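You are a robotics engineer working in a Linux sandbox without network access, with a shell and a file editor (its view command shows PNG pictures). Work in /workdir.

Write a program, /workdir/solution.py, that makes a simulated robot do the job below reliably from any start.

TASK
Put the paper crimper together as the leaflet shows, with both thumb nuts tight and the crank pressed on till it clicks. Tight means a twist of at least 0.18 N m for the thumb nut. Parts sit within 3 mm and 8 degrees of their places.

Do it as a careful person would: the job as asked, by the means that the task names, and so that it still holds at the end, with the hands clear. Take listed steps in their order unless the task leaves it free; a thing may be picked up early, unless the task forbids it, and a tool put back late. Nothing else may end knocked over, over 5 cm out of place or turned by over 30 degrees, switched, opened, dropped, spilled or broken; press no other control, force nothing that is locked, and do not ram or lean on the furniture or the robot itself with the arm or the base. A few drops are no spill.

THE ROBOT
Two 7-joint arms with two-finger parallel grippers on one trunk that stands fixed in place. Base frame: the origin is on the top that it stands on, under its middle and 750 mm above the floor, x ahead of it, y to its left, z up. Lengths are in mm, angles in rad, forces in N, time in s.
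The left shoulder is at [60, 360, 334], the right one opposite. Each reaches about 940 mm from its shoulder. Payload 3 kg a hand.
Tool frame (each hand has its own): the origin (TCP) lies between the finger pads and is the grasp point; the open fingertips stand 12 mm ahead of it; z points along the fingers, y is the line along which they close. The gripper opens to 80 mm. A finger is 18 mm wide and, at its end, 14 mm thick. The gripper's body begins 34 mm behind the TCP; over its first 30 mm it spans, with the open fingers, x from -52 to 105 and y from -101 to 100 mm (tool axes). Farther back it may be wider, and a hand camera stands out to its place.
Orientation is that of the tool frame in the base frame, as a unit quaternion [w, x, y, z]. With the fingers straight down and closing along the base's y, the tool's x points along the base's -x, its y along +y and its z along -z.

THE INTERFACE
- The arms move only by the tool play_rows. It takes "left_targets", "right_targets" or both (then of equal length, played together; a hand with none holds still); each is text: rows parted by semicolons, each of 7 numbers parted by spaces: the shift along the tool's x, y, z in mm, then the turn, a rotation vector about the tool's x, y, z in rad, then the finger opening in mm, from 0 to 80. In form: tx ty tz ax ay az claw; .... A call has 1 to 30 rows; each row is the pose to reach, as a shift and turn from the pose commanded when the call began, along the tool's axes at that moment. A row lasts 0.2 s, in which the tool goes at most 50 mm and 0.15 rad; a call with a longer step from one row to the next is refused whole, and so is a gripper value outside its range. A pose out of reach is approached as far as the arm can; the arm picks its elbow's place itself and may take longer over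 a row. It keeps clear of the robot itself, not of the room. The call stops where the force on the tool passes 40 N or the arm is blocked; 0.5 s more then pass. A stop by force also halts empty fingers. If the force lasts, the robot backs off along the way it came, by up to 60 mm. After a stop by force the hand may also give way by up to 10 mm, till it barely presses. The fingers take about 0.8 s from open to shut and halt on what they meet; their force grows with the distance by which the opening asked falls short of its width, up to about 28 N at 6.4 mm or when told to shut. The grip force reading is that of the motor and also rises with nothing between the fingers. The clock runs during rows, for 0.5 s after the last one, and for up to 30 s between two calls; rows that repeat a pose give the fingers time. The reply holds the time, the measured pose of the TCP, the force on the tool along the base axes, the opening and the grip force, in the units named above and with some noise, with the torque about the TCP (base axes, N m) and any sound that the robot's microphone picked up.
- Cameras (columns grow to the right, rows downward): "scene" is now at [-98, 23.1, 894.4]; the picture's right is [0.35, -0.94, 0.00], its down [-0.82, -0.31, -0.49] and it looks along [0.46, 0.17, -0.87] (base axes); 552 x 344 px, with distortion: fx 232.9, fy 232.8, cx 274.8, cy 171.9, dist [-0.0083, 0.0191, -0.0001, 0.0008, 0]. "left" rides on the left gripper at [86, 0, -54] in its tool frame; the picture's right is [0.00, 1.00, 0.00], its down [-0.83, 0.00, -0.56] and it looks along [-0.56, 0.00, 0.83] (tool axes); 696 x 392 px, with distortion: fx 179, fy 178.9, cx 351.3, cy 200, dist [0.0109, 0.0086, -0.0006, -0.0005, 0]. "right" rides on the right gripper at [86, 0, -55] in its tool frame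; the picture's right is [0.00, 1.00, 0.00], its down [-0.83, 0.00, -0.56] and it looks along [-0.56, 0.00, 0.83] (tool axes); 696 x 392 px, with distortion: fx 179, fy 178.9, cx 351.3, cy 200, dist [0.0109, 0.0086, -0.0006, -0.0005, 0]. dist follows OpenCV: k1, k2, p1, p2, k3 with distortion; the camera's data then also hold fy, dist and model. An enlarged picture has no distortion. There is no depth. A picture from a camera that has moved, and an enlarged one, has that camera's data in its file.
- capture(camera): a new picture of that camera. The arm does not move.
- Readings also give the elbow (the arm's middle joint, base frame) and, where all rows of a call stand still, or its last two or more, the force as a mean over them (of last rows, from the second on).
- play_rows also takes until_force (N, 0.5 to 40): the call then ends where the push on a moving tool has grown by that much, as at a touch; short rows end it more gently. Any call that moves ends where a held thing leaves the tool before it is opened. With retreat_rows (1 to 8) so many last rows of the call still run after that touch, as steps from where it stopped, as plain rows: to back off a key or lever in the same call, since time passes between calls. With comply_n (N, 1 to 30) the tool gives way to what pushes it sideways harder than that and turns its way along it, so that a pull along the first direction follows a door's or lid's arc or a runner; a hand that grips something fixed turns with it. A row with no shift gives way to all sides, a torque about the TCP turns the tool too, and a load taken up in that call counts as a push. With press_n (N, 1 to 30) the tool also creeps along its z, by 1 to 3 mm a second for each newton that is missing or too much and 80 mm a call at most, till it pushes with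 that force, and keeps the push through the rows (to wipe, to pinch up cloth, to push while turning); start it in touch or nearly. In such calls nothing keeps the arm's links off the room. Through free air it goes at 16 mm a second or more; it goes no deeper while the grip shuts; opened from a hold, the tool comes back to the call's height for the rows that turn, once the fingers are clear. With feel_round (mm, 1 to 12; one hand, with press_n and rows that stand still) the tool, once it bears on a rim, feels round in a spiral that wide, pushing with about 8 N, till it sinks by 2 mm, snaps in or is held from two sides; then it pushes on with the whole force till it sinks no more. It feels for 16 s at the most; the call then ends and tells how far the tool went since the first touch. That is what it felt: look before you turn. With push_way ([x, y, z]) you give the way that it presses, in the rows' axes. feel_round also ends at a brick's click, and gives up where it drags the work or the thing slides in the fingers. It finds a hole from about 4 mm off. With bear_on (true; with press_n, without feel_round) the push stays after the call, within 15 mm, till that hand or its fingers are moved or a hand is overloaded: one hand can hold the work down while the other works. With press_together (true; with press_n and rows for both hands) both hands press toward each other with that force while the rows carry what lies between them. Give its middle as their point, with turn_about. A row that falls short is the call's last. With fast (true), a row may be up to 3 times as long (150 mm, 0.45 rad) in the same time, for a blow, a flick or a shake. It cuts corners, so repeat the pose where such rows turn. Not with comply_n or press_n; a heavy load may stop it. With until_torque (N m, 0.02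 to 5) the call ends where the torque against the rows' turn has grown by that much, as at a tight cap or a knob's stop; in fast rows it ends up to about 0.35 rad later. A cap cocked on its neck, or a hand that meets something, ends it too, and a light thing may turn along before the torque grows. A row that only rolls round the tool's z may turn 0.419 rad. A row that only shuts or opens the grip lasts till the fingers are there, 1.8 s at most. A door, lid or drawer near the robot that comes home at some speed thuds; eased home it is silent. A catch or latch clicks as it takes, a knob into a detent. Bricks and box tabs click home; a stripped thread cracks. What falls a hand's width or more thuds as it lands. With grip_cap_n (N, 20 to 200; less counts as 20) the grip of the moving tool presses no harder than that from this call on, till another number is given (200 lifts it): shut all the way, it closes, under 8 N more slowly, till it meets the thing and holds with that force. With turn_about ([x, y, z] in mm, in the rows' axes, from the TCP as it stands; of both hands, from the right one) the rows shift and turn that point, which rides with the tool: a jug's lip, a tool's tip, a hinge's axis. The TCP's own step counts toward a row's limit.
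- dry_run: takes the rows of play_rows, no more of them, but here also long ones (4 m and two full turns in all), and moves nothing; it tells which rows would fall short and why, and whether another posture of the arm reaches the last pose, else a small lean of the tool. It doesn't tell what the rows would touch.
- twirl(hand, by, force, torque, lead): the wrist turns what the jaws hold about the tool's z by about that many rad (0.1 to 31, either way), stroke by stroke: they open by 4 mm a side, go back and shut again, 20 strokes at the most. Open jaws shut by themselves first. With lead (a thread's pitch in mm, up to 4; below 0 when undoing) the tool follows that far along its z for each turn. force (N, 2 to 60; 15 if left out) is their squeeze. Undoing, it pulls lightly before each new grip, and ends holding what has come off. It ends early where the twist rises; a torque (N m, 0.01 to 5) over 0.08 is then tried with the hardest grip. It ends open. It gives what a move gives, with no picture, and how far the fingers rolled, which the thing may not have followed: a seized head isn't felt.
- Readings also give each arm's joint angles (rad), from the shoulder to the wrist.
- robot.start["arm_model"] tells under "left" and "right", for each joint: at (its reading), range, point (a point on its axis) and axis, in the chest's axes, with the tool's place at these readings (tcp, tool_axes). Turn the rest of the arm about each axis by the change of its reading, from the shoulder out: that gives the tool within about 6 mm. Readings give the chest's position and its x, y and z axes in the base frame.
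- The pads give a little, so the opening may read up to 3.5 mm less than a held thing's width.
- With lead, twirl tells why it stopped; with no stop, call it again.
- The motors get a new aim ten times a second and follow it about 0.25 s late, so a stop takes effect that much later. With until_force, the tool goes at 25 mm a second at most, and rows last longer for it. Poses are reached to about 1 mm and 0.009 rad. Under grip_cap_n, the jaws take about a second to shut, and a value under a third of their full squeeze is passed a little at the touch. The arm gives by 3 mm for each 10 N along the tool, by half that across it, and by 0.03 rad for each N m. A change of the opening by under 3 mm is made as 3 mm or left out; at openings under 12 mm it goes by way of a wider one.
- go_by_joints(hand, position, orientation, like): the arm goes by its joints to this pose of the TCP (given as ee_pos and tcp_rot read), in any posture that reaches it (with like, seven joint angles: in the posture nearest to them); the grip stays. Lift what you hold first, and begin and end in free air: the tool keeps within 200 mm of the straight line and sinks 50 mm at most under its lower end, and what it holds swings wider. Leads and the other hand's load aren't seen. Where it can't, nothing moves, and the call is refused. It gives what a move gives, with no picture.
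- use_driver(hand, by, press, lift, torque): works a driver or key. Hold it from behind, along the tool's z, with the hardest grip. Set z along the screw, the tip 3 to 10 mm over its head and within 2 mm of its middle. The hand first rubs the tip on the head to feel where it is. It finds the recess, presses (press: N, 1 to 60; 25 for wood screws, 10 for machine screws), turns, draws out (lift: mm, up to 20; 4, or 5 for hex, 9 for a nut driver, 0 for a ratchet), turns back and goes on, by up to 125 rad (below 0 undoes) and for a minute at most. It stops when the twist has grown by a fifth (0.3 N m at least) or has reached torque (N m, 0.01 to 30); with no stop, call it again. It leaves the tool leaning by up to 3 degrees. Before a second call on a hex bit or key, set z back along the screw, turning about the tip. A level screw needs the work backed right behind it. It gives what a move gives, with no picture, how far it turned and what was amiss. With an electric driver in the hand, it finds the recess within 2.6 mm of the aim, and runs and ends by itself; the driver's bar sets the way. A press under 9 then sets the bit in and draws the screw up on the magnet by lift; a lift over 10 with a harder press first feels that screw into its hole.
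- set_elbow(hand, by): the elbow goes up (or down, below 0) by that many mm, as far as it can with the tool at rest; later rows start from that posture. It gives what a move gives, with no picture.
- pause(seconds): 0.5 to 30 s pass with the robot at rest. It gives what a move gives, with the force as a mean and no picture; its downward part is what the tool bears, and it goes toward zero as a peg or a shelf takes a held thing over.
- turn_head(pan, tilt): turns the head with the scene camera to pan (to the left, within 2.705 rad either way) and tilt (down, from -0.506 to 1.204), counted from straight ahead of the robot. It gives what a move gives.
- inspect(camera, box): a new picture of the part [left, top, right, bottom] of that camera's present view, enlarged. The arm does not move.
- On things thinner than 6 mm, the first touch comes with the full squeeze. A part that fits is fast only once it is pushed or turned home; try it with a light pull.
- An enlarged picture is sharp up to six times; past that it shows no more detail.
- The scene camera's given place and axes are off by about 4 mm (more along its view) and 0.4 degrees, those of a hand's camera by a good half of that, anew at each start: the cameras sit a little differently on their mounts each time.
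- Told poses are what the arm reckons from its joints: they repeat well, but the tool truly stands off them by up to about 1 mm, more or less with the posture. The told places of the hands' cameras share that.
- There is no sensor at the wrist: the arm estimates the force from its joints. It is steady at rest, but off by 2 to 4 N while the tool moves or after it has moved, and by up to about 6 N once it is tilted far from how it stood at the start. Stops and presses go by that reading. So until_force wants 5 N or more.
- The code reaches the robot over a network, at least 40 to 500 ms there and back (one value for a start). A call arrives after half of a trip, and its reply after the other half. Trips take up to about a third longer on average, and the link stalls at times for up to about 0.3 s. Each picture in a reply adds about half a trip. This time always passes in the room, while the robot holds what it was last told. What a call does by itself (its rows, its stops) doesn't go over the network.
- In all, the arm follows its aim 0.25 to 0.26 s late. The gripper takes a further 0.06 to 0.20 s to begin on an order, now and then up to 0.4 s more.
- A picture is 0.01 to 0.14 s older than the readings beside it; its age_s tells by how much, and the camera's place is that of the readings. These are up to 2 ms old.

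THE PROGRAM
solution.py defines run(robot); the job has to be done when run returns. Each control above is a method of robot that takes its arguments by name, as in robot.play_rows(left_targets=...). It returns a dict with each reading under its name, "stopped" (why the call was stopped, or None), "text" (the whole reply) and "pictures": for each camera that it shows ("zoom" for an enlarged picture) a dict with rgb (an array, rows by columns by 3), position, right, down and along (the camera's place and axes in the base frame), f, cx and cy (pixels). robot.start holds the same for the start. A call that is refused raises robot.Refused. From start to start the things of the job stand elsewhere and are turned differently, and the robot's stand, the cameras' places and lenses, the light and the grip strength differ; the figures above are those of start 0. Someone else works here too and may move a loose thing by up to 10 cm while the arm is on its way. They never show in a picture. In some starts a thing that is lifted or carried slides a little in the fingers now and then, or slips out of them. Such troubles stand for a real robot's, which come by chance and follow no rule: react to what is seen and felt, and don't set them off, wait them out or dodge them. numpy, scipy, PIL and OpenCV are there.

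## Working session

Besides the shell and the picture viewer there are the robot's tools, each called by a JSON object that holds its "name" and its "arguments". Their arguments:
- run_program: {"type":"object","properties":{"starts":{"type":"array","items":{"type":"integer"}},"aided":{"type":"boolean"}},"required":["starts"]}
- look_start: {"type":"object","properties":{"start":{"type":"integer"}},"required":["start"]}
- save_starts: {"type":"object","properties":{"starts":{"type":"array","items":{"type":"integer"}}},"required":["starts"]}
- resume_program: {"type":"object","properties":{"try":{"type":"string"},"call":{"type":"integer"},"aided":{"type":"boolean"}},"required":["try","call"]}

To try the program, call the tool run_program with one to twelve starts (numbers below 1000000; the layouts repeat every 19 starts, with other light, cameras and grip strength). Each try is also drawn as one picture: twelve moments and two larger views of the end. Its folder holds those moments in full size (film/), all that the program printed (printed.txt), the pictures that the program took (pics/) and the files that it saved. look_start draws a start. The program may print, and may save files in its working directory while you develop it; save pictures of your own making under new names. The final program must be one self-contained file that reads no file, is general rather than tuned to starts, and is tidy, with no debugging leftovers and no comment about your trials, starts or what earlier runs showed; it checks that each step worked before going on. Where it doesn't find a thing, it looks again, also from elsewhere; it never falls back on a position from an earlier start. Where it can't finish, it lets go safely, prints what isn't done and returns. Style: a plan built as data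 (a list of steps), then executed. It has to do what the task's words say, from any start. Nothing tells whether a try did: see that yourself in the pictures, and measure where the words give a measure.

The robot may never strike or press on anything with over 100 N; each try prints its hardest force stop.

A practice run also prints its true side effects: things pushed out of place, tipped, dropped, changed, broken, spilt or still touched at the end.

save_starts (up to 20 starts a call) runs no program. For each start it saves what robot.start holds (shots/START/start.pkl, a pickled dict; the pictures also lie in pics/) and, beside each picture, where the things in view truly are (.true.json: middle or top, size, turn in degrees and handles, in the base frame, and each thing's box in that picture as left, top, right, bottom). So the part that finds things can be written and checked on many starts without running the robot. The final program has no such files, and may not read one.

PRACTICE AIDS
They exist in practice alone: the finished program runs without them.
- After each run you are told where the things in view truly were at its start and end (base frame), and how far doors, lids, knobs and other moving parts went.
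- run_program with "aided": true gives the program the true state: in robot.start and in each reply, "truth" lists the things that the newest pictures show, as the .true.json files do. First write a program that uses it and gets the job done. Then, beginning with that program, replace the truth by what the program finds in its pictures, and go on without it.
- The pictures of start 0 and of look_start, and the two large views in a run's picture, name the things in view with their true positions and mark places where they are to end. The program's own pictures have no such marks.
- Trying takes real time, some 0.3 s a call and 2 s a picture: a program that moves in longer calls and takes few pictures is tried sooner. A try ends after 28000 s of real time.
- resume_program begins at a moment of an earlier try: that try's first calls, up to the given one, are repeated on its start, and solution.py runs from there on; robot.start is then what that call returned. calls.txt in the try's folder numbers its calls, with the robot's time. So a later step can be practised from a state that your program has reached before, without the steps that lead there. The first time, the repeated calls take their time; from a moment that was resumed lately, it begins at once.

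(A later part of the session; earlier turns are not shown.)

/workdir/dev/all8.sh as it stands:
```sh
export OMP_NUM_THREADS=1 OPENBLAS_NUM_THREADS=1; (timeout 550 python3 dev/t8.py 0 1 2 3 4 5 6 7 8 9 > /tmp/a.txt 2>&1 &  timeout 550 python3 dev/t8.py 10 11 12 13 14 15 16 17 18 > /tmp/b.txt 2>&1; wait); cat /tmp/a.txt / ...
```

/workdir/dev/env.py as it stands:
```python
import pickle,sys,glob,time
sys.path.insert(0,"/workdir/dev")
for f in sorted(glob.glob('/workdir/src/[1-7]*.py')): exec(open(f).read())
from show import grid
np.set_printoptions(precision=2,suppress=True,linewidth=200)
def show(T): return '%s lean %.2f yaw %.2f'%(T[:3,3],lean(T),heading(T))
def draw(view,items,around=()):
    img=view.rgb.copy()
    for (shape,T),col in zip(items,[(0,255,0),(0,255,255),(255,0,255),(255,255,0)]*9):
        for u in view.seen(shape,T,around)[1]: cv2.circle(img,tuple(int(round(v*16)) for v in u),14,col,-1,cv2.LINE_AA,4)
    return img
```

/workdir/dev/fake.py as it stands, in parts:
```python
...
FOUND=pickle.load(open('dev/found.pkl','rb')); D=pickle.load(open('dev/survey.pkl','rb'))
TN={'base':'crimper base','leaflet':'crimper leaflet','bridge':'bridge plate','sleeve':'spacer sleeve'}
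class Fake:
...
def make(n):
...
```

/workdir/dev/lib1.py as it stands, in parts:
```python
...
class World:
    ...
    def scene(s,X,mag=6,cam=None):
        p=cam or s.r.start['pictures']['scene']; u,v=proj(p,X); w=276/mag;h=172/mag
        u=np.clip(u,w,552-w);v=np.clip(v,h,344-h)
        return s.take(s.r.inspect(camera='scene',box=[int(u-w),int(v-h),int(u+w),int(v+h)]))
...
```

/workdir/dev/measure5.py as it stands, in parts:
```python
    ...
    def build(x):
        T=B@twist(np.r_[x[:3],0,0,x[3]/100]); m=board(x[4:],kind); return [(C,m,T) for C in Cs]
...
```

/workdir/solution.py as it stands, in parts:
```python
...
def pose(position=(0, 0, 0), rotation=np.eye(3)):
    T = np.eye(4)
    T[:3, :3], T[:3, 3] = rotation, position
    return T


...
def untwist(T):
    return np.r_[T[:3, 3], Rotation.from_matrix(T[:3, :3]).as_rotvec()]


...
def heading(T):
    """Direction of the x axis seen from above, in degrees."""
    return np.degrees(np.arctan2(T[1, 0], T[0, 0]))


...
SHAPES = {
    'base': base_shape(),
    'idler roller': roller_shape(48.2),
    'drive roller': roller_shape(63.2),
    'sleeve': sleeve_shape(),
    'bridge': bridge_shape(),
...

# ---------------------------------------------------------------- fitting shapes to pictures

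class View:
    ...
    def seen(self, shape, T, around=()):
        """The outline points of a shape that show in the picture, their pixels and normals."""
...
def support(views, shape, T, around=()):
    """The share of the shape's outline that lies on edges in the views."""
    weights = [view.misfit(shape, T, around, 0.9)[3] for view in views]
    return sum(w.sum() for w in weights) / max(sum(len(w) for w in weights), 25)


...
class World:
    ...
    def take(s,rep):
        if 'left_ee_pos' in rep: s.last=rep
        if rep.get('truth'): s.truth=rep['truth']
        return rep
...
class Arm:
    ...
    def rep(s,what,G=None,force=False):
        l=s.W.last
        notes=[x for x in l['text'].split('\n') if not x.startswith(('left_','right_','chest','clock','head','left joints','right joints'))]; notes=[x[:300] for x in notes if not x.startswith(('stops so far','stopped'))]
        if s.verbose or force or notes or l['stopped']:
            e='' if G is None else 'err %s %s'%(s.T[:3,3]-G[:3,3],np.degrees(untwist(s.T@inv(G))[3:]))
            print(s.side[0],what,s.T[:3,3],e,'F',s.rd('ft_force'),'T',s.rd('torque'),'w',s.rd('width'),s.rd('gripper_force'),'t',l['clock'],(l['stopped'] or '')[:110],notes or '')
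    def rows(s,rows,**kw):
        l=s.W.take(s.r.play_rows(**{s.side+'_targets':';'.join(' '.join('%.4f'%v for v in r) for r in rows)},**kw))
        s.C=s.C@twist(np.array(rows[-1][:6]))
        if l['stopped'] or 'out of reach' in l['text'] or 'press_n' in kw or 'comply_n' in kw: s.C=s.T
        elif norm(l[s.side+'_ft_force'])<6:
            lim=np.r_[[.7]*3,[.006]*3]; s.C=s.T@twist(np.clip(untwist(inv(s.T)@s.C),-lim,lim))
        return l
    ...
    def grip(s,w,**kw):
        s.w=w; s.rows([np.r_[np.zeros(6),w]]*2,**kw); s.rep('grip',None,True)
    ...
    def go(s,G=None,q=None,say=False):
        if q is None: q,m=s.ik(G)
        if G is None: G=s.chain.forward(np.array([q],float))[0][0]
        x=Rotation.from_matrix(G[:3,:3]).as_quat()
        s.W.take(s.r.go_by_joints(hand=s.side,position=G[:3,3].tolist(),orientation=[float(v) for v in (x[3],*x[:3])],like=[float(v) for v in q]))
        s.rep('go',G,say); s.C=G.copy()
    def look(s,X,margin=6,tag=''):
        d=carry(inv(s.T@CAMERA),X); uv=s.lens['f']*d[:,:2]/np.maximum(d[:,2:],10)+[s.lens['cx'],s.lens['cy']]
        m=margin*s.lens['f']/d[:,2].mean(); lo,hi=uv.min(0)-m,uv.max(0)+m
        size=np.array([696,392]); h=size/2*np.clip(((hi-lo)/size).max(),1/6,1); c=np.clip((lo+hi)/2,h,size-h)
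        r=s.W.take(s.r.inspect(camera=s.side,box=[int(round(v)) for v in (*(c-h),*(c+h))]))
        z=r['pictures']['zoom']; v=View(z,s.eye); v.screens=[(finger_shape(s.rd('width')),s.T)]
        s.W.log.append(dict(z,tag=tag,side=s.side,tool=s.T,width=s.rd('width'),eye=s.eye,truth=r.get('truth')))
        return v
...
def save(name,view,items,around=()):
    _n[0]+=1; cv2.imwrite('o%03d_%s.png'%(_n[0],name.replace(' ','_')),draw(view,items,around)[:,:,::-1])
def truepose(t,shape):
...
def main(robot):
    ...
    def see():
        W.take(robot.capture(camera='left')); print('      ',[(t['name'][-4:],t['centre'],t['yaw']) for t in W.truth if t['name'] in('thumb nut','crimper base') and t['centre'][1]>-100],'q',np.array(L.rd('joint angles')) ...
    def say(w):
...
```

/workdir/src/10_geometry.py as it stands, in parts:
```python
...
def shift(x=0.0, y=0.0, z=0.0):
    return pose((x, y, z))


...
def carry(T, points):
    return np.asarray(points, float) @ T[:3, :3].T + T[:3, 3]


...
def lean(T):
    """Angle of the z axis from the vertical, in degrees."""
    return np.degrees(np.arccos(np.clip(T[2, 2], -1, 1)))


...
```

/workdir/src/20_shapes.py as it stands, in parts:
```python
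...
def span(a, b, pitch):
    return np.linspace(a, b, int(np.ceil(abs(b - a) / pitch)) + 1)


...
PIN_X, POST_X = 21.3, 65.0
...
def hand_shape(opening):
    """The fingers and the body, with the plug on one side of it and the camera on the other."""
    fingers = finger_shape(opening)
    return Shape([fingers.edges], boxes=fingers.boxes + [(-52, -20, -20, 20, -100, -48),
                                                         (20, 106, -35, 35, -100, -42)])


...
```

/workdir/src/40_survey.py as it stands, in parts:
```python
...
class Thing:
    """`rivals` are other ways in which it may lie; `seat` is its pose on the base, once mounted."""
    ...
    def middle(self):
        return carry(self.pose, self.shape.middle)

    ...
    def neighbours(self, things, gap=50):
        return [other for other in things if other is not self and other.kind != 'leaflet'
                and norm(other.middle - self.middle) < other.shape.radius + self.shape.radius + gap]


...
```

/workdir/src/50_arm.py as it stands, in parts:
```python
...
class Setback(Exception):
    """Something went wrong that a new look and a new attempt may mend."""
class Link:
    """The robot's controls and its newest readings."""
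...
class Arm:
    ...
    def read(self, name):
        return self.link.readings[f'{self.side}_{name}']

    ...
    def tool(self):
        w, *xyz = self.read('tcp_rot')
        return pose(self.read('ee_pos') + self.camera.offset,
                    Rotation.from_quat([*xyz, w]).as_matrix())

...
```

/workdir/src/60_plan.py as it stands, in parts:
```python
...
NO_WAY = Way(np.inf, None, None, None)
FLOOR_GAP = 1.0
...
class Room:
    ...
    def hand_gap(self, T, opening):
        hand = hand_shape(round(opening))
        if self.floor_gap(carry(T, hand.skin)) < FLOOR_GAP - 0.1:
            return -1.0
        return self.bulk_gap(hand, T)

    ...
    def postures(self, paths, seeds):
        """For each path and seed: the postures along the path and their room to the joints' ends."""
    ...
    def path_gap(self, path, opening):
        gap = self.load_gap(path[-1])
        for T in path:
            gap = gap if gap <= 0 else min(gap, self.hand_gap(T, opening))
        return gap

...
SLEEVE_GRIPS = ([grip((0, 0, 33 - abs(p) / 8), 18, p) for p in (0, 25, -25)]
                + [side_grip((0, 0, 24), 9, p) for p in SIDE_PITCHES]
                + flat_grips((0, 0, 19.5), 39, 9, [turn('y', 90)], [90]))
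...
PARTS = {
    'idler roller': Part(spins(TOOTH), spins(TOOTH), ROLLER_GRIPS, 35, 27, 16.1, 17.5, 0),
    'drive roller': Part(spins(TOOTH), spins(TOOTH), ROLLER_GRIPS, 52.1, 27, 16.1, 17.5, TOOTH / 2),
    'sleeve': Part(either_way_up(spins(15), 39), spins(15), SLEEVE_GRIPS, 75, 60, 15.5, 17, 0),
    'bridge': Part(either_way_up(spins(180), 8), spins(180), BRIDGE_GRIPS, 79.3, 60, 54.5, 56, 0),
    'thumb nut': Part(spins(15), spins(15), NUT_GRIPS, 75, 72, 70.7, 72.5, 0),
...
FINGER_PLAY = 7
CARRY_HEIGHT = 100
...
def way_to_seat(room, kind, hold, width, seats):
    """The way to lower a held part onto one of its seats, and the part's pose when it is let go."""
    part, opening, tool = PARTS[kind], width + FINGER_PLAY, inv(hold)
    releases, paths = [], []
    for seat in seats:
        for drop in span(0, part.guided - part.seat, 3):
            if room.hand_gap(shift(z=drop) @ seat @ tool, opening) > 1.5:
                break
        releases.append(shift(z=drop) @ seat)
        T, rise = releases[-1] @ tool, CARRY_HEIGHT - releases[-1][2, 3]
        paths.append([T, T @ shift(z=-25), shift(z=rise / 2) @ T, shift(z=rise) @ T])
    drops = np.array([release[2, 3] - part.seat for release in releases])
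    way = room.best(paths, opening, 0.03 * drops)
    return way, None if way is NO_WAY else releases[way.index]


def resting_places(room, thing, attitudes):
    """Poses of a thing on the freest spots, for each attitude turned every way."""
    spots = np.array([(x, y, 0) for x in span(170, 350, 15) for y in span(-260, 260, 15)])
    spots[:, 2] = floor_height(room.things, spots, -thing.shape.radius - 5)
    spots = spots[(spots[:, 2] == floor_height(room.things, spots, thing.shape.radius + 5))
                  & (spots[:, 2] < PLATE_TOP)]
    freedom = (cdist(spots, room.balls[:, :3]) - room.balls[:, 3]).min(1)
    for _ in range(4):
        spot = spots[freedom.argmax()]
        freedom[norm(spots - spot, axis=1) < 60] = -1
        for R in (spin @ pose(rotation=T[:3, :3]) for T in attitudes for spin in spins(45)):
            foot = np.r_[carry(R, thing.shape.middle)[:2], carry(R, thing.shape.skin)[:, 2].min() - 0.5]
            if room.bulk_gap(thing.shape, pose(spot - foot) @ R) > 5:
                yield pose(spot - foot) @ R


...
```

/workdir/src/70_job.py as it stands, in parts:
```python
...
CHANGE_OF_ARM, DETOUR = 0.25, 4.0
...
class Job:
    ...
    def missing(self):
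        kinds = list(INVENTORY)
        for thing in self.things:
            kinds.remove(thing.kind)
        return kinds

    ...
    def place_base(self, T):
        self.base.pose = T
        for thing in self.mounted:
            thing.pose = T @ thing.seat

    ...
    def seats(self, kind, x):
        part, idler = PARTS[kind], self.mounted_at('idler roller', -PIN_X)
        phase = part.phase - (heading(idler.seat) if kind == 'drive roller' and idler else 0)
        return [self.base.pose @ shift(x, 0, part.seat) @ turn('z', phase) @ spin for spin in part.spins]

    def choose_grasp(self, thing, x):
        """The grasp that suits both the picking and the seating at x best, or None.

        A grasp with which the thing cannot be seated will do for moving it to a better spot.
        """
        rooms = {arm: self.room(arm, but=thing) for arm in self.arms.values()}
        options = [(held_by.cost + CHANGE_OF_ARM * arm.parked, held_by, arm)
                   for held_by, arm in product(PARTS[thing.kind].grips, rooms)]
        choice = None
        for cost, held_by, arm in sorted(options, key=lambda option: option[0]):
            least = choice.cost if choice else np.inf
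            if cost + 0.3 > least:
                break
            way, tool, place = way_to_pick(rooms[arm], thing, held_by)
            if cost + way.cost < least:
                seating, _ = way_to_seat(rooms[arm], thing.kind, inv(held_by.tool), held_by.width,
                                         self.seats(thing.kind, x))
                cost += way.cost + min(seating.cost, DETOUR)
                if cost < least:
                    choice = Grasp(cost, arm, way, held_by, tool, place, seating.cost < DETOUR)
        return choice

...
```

```bash
cd /workdir && sed -i 's/^SIDE_PITCHES = .*/SIDE_PITCHES = (65, 78, 90, -45, -60, -75)/; s/side_grip((0, 0, 24), 9, p)/side_grip((0, 0, 27), 9, p)/' src/60_plan.py && cat > dev/t11.py <<'EOF'
exec(open('dev/fake.py').read())
job=make(13); kind='sleeve'; x=POST_X
for k,xx in(('idler roller',-PIN_X),('drive roller',PIN_X),('sleeve',-POST_X)):
    th=min((t for t in job.loose if t.kind==k),key=lambda t:lean(t.pose)>20); job.loose.remove(th); th.seat=shift(xx,0,PARTS[k].seat); job.mounted.append(th)
job.place_base(job.base.pose)
rng=np.random.default_rng(0)
for arm in job.arms.values():
  room=job.room(arm)
  for g in PARTS[kind].grips[3:9]:
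    Ts=np.array([shift(z=35)@s@g.tool for s in job.seats(kind,x)[::2]]); paths=np.array([[T,shift(z=50)@T] for T in Ts])
    gaps=np.array([room.path_gap(p,25) for p in paths])
    out = paths[0, 0, :3, 3] - arm.chain.points[0]; swing = np.arctan2(out[1], out[0]) * arm.chain.axes[0, 2]
    res=[]
    for seeds in([[swing, 0, 0, 2.2, t, 1, r] for t in (0, -1.5, 1.5) for r in (-2.6, -0.8, 1)], rng.uniform(arm.chain.low*.8,arm.chain.high*.8,(60,7))):
        qs,rooms=room.postures(paths,seeds)
        lg=np.array([[min(map(room.limb_gap,q)) if r>.15 else -99 for q,r in zip(a,b)] for a,b in zip(qs,rooms)])
        res.append(''.join('#' if gp<.7 else '.' if r.max()<.15 else 'l' if l.max()<3 else str(int(min(9,5*r[l>3].max()))) for gp,r,l in zip(gaps,rooms,lg)))
    H=inv(g.tool); print(arm.side[0],'p%.0f'%-np.degrees(np.arctan2(-H[0,2],-H[2,2])),*res)
print([Ts[k][:2,2].round(1) for k in (0,3)])
EOF
python3 dev/t11.py
```

```text
l p65 99ll#9#.#lll 99ll#9#.#l9l
l p78 87ll#####lll 87ll#####l3l
l p90 54ll#####lll 54ll#####l4l
l p-45 #2l.l1357888 #2ll03579999
l p-60 ##l.l#45##l# ##ll1#57##l#
l p-75 ############ ############
r p65 25ll#9#9#l.. 35ll#9#9#l1.
r p78 16ll#####l.. 26ll#####l21
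r p90 27ll#####l0. 38ll#####l2.
r p-45 #1..0.337654 #4ll2.337998
r p-60 ##ll.#34##l# ##ll1#34##l#
r p-75 ############ ############
[array([-0., -1.]), array([ 1., -0.])]
```

```bash
cd /workdir && python3 - <<'EOF'
p='src/60_plan.py'
s=open(p).read()
a=s.index("    part, opening, tool = PARTS[kind]"); b=s.index("def resting_places")
s=s[:a]+'''    part, opening, tool = PARTS[kind], width + FINGER_PLAY, inv(hold)
    most, best = part.guided - part.seat, (NO_WAY, None)
    for least in span(0, most, 15) if most > 15 else [0]:
        if best[0].cost < 0.04 * least + 0.5:
            break
        drops = [next((drop for drop in span(least, most, 3)
                       if room.hand_gap(shift(z=drop) @ seat @ tool, opening) > 1.5), most)
                 for seat in seats]
        releases = [shift(z=drop) @ seat for drop, seat in zip(drops, seats)]
        paths = [[T @ tool, T @ tool @ shift(z=-25),
                  *(shift(z=share * (CARRY_HEIGHT - T[2, 3])) @ T @ tool for share in (0.5, 1))]
                 for T in releases]
        way = room.best(paths, opening, 0.04 * np.array(drops))
        if way.cost < best[0].cost:
            best = way, releases[way.index]
    return best


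'''+s[b:]
open(p,'w').write(s)
p='src/70_job.py'
s=open(p).read()
s=s.replace('''                cost += way.cost + min(seating.cost, DETOUR)
''','''                stands = carry(held_by.tool, hand_shape(round(held_by.width)).skin)[:, 2].min() > FLOOR_GAP
                detour = DETOUR * (1 if stands or thing.kind == 'crank' else 1.5)
                cost += way.cost + min(seating.cost, detour)
''').replace("tool, place, seating.cost < DETOUR)","tool, place, seating.cost < detour)")
open(p,'w').write(s)
EOF
sh dev/all8.sh
```

```text
0|idl r p-27|dri r p-18|sle r|thu r k0.9|cra l FLAT51 13s
1|sle l|thu l|cra l p78 knob 12s
2|sle r|sle l p78 s1.3 d14|thu l|cra l FLAT51 14s
3|sle l|bri r k0.9|thu r|cra l p78 s2.4 d9 10s
4|sle r|thu l|cra l FLAT26 ->[185. -22.](3s) l p-75 knob 14s
5|sle l|thu l p-18 k0.8|cra l p65 s1.8 d10 10s
6|sle r|sle r|thu r k1.6|cra l p78 knob 10s
7|sle l|thu r|cra l p-60 knob 8s
8|idl r p-18|sle l|thu r|thu l p-18|cra l p-60 knob 8s
9|idl r p-18|sle r|sle l p78 d14|bri r c10|thu r p18|cra l FLAT51 16s
10|sle r|thu r p35|cra l FLAT51 16s
11|sle r|sle l p78 d14|thu r k1.8 LOOK1.7|cra l FLAT51 19s
12|sle l|thu r|thu l p-35|cra l p-45 knob 9s
13|sle l FLAT39 k1.4 ->[170. -82.](3s) l p65 k0.9 d15|thu l|cra l p-45 knob 15s
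14|sle r|sle r p-45 k1.4 d2|thu r k0.9|cra l p-45 knob 12s
15|sle l p-45 k1.1 d14|thu r|cra l p-75 knob d4 17s
16|dri r p-18|sle r|sle r k0.8|thu l k1.4|thu l p-18|cra l p78 knob k0.8 11s
17|idl r p-27|sle l p25|thu r p18|thu l p-18|cra l p78 knob 14s
18|sle r|sle l p78 d5|thu l|cra l p78 knob 12s
```

```bash
cd /workdir && cat > dev/trace.py <<'EOF'


# ======== development trace ========
import pickle, time, traceback
np.set_printoptions(precision=2, suppress=True, linewidth=220)
RESUME = None
STOP_AFTER = None
_T = dict(n=0, pic=0, clock=0, truth=[], log=open('trace.txt', 'w'), views=[])
def _log(*a): print(*a, file=_T['log'], flush=True)
def _show(T): return '%s lean %.1f yaw %.1f' % (T[:3, 3], lean(T), heading(T))
_TN = {'base': 'crimper base', 'leaflet': 'crimper leaflet', 'bridge': 'bridge plate', 'sleeve': 'spacer sleeve'}
def _true(th):
    c = [t for t in _T['truth'] if t['name'] == _TN.get(th.kind, th.kind)]
    if not c: return ''
    t = min(c, key=lambda t: norm(th.middle - t['centre']))
    return 'mid %s TRUE %s yaw %s tilt %s' % (th.middle.round(1), t['centre'], t.get('yaw'), t.get('tilt'))
_call = Link.call
def _traced(self, control, **kw):
    args = {k: (('%d rows ..' % (v.count(';') + 1)) + ' '.join('%g' % round(float(x), 2) for x in v.split(';')[-1].split()) if isinstance(v, str) and k.endswith('targets') else np.round(v, 2).tolist() if isinstance(v, list) else v) for k, v in kw.items() if k not in ('orientation', 'box')}
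    try: r = _call(self, control, **kw)
    except Setback as e:
        _log('   REFUSED', control, args, str(e)[:300]); raise
    _T['n'] += 1
    if r.get('truth'): _T['truth'] = r['truth']
    if control == 'inspect': _T['last'] = r['pictures']['zoom']; return r
    side = kw.get('hand') or ('left' if 'left_targets' in kw else 'right' if 'right_targets' in kw else _T.get('side', 'left')); _T['side'] = side
    notes = [x[:260] for x in r['text'].split('\n') if not x.startswith(('left_', 'right_', 'chest', 'clock', 'head', 'left joints', 'right joints', 'stops so far'))]
    if 'left_ee_pos' in r:
        _T['clock'] = r['clock']
        _log('   %d t%.0f %s' % (_T['n'], r['clock'], control[:4]), ' '.join('%s=%s' % (k[:7], v) for k, v in args.items() if k != 'hand'), '->', side[0], r[side + '_ee_pos'], 'F', r[side + '_ft_force'], 'Tz', r[side + '_torque'][2], 'w', r[side + '_width'], notes or '')
    else: _log('   %d %s' % (_T['n'], control), [n[:200] for n in notes] if control == 'dry_run' and 'short' in r['text'] else '')
    return r
Link.call = _traced
def _save(name, views, items, around=()):
    _T['pic'] += 1; ims = []
    for v in views:
        img = v.rgb.copy()
        for (shape, T), col in zip(items, [(0, 255, 0), (0, 255, 255), (255, 0, 255), (255, 255, 0)] * 9):
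            for u in v.seen(shape, T, around)[1]: cv2.circle(img, tuple(int(round(x * 16)) for x in u), 12, col, -1, cv2.LINE_AA, 4)
        ims.append(cv2.resize(img, views[0].rgb.shape[1::-1]))
    img = np.hstack(ims) if len(ims) < 4 else np.vstack([np.hstack(ims[:3]), np.hstack(ims[3:6])])
    f = 'o%03d_%s' % (_T['pic'], name.replace(' ', '_')); cv2.imwrite(f + '.jpg', img[:, :, ::-1], [1, 85])
    return f
def _keep(f, views, **more):
    pickle.dump(dict(views=[dict(png=cv2.imencode('.jpg', v.rgb, [1, 97])[1], pose=v.pose, told=v.told, f=v.f, centre=v.centre, screens=[(next((k for k, s in SHAPES.items() if s is sh), None) or -2 * sh.boxes[1][3], T) for sh, T in v.screens]) for v in views], **more), open(f + '.pkl', 'wb'))
_locate = locate
def locate(views, thing, things):
    before = thing.pose; rivals = thing.rivals; t0 = time.process_time(); ok = _locate(views, thing, things); around = thing.neighbours(things)
    f = _save(thing.kind, views, [tuple(thing)], around); _keep(f, views, kind=thing.kind, before=before, rivals=rivals, after=thing.pose, around=[(t.kind, t.pose) for t in around])
    b = _T['job'].base
    _log(' LOCATE', f, ok, _show(thing.pose), 'moved', (thing.pose - before)[:3, 3], 'sup %.2f' % support(views, *thing, around), _true(thing), 'onbase %s' % _show(inv(b.pose) @ thing.pose) if b and thing is not b and norm(thing.middle - b.middle) < 110 and thing.pose[2, 3] > 14 else '', '%.1fs' % (time.process_time() - t0))
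    return ok
_hold = Job.measure_hold
def _mh(self, arm):
    H = arm.hold; look = arm.look; got = []
    arm.look = lambda *a: got.append(look(*a)) or got[-1]
    try: _hold(self, arm)
    finally:
        del arm.look
        if got:
            f = _save('held', got, [tuple(arm.load)]); _keep(f, got, kind=arm.load.kind, before=arm.tool @ H, after=arm.load.pose, tool=arm.tool)
            m = arm.load.shape.middle
            _log(' HOLD', f, 'shift', carry(arm.hold, m) - carry(H, m), 'turn', np.degrees(untwist(arm.hold @ inv(H))[3:]), 'sup %.2f' % support(got, *arm.load), _show(arm.load.pose), _true(arm.load))
Job.measure_hold = _mh
_stock = Job.take_stock
def _ts(self, views, former):
    _stock(self, views, former); f = _save('survey', views, [tuple(t) for t in self.things]); _keep(f, views)
    _log(' STOCK', f, 'missing', self.missing())
    for t in self.things: _log('     ', t.kind, _show(t.pose), _true(t))
Job.take_stock = _ts
_choose = Job.choose_grasp
def _cg(self, thing, x):
    t0 = time.process_time(); g = _choose(self, thing, x)
    _log(' GRASP', thing.kind, g and (g.arm.side, 'grip', [i for i, h in enumerate(PARTS[thing.kind].grips) if h is g.grip], 'w', g.grip.width, 'cant', g.grip.cant, 'cost %.1f' % g.cost, 'direct', bool(g.direct), str(g.tool[:3, 3]), str(g.tool[:3, 2])), '%.1fs' % (time.process_time() - t0))
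    return g
Job.choose_grasp = _cg
def _state(job):
    th = lambda t: (t.kind, t.pose, t.rivals, t.seat)
    return dict(start=_T['start'], n=_T['n'], base=job.base and th(job.base), loose=[th(t) for t in job.loose], mounted=[th(t) for t in job.mounted], scene=job.scene.offset,
                arms={s: (a.camera.offset, a.camera.mount_error, a.aim, a.opening) for s, a in job.arms.items()})
class _Shell:
    def __init__(s, robot, start): s._r, s.start = robot, start
    def __getattr__(s, k): return getattr(s._r, k)
_persist = Job.persist
def _p(self, name, action, arguments):
    k = [p[0] for p in PLAN].index(name)
    if k < _T.get('first', 0): return True
    _log('STEP', k, name, 'call', _T['n'], 't', _T['clock']); pickle.dump(dict(_state(self), step=k), open('state_%02d.pkl' % k, 'wb'))
    ok = _persist(self, name, action, arguments)
    if STOP_AFTER == k: raise SystemExit
    return ok
Job.persist = _p
_sinit = Setback.__init__
def _si(self, *a): _log(' SETBACK', *a); Exception.__init__(self, *a)
Setback.__init__ = _si
_init = Job.__init__
def _i(self, robot):
    _T['job'] = self
    if not RESUME: _T['start'] = robot.start; return _init(self, robot)
    st = pickle.load(open(RESUME, 'rb')); _T['start'] = st['start']; _init(self, _Shell(robot, st['start'])); self.link.readings = robot.start
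    def th(d):
        t = Thing(d[0], d[1]); t.rivals, t.seat = d[2:]; return t
    self.base = st['base'] and th(st['base']); self.loose = [th(d) for d in st['loose']]; self.mounted = [th(d) for d in st['mounted']]; self.scene.offset = st['scene']
    for s, a in self.arms.items(): a.camera.offset, a.camera.mount_error, a.aim, a.opening = st['arms'][s]
    if 'left_ee_pos' not in robot.start: self.link.readings = robot.pause(seconds=0.5); st['n'] += 1
    _T['n'], _T['first'] = st['n'], st['step']
Job.__init__ = _i
_run = run
def run(robot):
    try: _run(robot)
    except SystemExit: pass
    except Exception: _log(traceback.format_exc()); print(traceback.format_exc()[-700:])
    _log('END', _T['n'], _T['clock']); print('end at', _T['clock'])
EOF
cat > dev/build.sh <<'EOF'
#!/bin/sh
# build.sh final | build.sh [resume-state] [stop-after-step]
cd /workdir
cat src/*.py > solution.py
[ "$1" = final ] && exit 0
cat dev/trace.py >> solution.py
[ -n "$1" ] && [ "$1" != - ] && sed -i "s#^RESUME = None#RESUME = '/workdir/$1'#" solution.py
[ -n "$2" ] && sed -i "s#^STOP_AFTER = None#STOP_AFTER = $2#" solution.py
python3 -m py_compile solution.py && wc -l solution.py
EOF
chmod +x dev/build.sh; dev/build.sh - 4; python3 -m pyflakes solution.py 2>/dev/null
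```

```text
1775 solution.py
```

{"name": "run_program", "arguments": {"starts": [1,0], "aided": true}}

```text
start 1: the program ran to its end; ended at 206 s after 125 calls; force stops 0; side effects: none; picture: runs/024_start1/film.png
truly, at the start (base frame, mm): crimper base middle [311.0, 44.0, 38.0], turned -84.0 degrees; idler roller middle [265.0, 329.0, 30.0], turned 91.0 degrees; drive roller middle [269.0, 218.0, 38.0], turned -41.0 degrees; spacer sleeve middle [368.0, -73.0, 26.0], turned -91.0 degrees; spacer sleeve middle [330.0, -198.0, 26.0], turned 19.0 degrees; bridge plate middle [360.0, 245.0, 22.0], turned -90.0 degrees; thumb nut middle [248.0, -182.0, 13.0], turned 157.0 degrees; thumb nut middle [350.0, -256.0, 8.0], turned -166.0 degrees; crank middle [282.0, -246.0, 13.0], turned -113.0 degrees; glue nozzle middle [530.0, -395.0, 169.0], turned to 120.0 degrees (shut 0.0, open 120.0); glue bottle collar middle [530.0, -395.0, 150.0], turned -128.0 degrees; glue bottle middle [530.0, -395.0, 78.0], turned -128.0 degrees; narrow three-petal cone middle [650.0, -360.0, 27.0], its own corners [[624.0, -332.0, 2.0], [638.0, -398.0, 2.0], [675.0, -388.0, 2.0], [680.0, -333.0, 1.0]], 67% lying open; flattened three-petal cone middle [650.0, -260.0, 12.0], its own corners [[642.0, -239.0, 1.0], [615.0, -288.0, 0.0], [701.0, -304.0, 5.0], [647.0, -238.0, 3.0]], 64% lying open; wide three-petal cone middle [650.0, -460.0, 18.0], its own corners [[614.0, -426.0, 16.0], [622.0, -500.0, 9.0], [641.0, -499.0, 30.0], [675.0, -454.0, 3.0]], 52% lying open; crimper leaflet middle [546.0, 21.0, 133.0], turned -96.0 degrees
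truly, at the end (base frame, mm): crimper base middle [311.0, 44.0, 38.0], turned -84.0 degrees; idler roller middle [265.0, 329.0, 30.0], turned 91.0 degrees; drive roller middle [269.0, 218.0, 38.0], turned -41.0 degrees; spacer sleeve middle [368.0, -73.0, 26.0], turned -91.0 degrees; spacer sleeve middle [330.0, -198.0, 26.0], turned 19.0 degrees; bridge plate middle [360.0, 245.0, 22.0], turned -90.0 degrees; thumb nut middle [248.0, -182.0, 13.0], turned 157.0 degrees; thumb nut middle [350.0, -256.0, 8.0], turned -166.0 degrees; crank middle [282.0, -246.0, 13.0], turned -113.0 degrees
truly, parts that move: glue nozzle turns from 0 (shut) to 120 (open) degrees: 120 at the start, 120 to 120 on the way, 120 at the end
calibrate the right camera: the base is not where it was seen
calibrate the right camera: the base is not where it was seen
calibrate the right camera: the base is not where it was seen
calibrate the right camera: the base is not where it was seen
calibrate the right camera: the base is not where it was seen
Not done: calibrate the right camera; idler roller on the white pin; drive roller on the pink pin; first sleeve on its post; second sleeve on its post; bridge over the posts and shafts; first thumb nut on its post; first thumb nut tight; second thumb nut on its post; second thumb nut tight; crank on the drive shaft; crank pressed till it clicks; crank turned as in the leaflet; hands clear
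end at 206.2

start 0: the program ran to its end; ended at 159 s after 112 calls; force stops 0; side effects: none; picture: runs/024_start0/film.png
truly, at the start (base frame, mm): crimper base middle [254.0, 84.0, 38.0], turned -89.0 degrees; drive roller middle [179.0, 261.0, 38.0], turned -5.0 degrees; spacer sleeve middle [224.0, -71.0, 26.0], turned -101.0 degrees; spacer sleeve middle [212.0, -29.0, 26.0], turned 135.0 degrees; bridge plate middle [310.0, 295.0, 22.0], turned -90.0 degrees; thumb nut middle [281.0, -192.0, 13.0], turned 120.0 degrees; thumb nut middle [332.0, -41.0, 13.0], turned 94.0 degrees; crank middle [275.0, -92.0, 15.0], turned -111.0 degrees; glue nozzle middle [480.0, -345.0, 169.0], turned to 120.0 degrees (shut 0.0, open 120.0); orange middle [647.0, -526.0, 106.0], turned -41.0 degrees; glue bottle collar middle [480.0, -345.0, 150.0], turned -128.0 degrees; orange middle [674.0, -591.0, 164.0], turned -90.0 degrees; one-petal cone middle [710.0, -370.0, 6.0], its own corners [[694.0, -359.0, 13.0], [692.0, -381.0, 11.0], [726.0, -372.0, 2.0], [727.0, -369.0, 2.0]], 84% lying open; narrow two-petal cone middle [710.0, -310.0, 7.0], its own corners [[684.0, -315.0, 15.0], [684.0, -317.0, 9.0], [709.0, -336.0, 11.0], [723.0, -296.0, 4.0]], 100% lying open; narrow three-petal cone middle [600.0, -310.0, 27.0], its own corners [[574.0, -282.0, 2.0], [588.0, -348.0, 2.0], [625.0, -338.0, 2.0], [630.0, -283.0, 1.0]], 67% lying open; wide three-petal cone middle [600.0, -410.0, 18.0], its own corners [[564.0, -376.0, 16.0], [572.0, -450.0, 9.0], [591.0, -449.0, 30.0], [625.0, -404.0, 3.0]], 52% lying open
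truly, at the end (base frame, mm): crimper base middle [254.0, 84.0, 38.0], turned -89.0 degrees; idler roller middle [185.0, 380.0, 30.0], turned -47.0 degrees; drive roller middle [179.0, 261.0, 38.0], turned -5.0 degrees; spacer sleeve middle [224.0, -71.0, 26.0], turned -101.0 degrees; spacer sleeve middle [212.0, -29.0, 26.0], turned 135.0 degrees; bridge plate middle [310.0, 295.0, 22.0], turned -90.0 degrees; thumb nut middle [281.0, -192.0, 13.0], turned 120.0 degrees; thumb nut middle [332.0, -41.0, 13.0], turned 94.0 degrees; crank middle [275.0, -92.0, 15.0], turned -111.0 degrees; art brush middle [-60.0, -590.0, 5.0], turned -90.0 degrees
truly, parts that move: glue nozzle turns from 0 (shut) to 120 (open) degrees: 120 at the start, 120 to 120 on the way, 120 at the end
calibrate the left camera: the base is not where it was seen
calibrate the left camera: the base is not where it was seen
calibrate the left camera: the base is not where it was seen
calibrate the left camera: the base is not where it was seen
calibrate the left camera: the base is not where it was seen
Not done: calibrate the left camera; calibrate the right camera; idler roller on the white pin; drive roller on the pink pin; first sleeve on its post; second sleeve on its post; bridge over the posts and shafts; first thumb nut on its post; first thumb nut tight; second thumb nut on its post; second thumb nut tight; crank on the drive shaft; crank pressed till it clicks; crank turned as in the leaflet; hands clear
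end at 159.4
```

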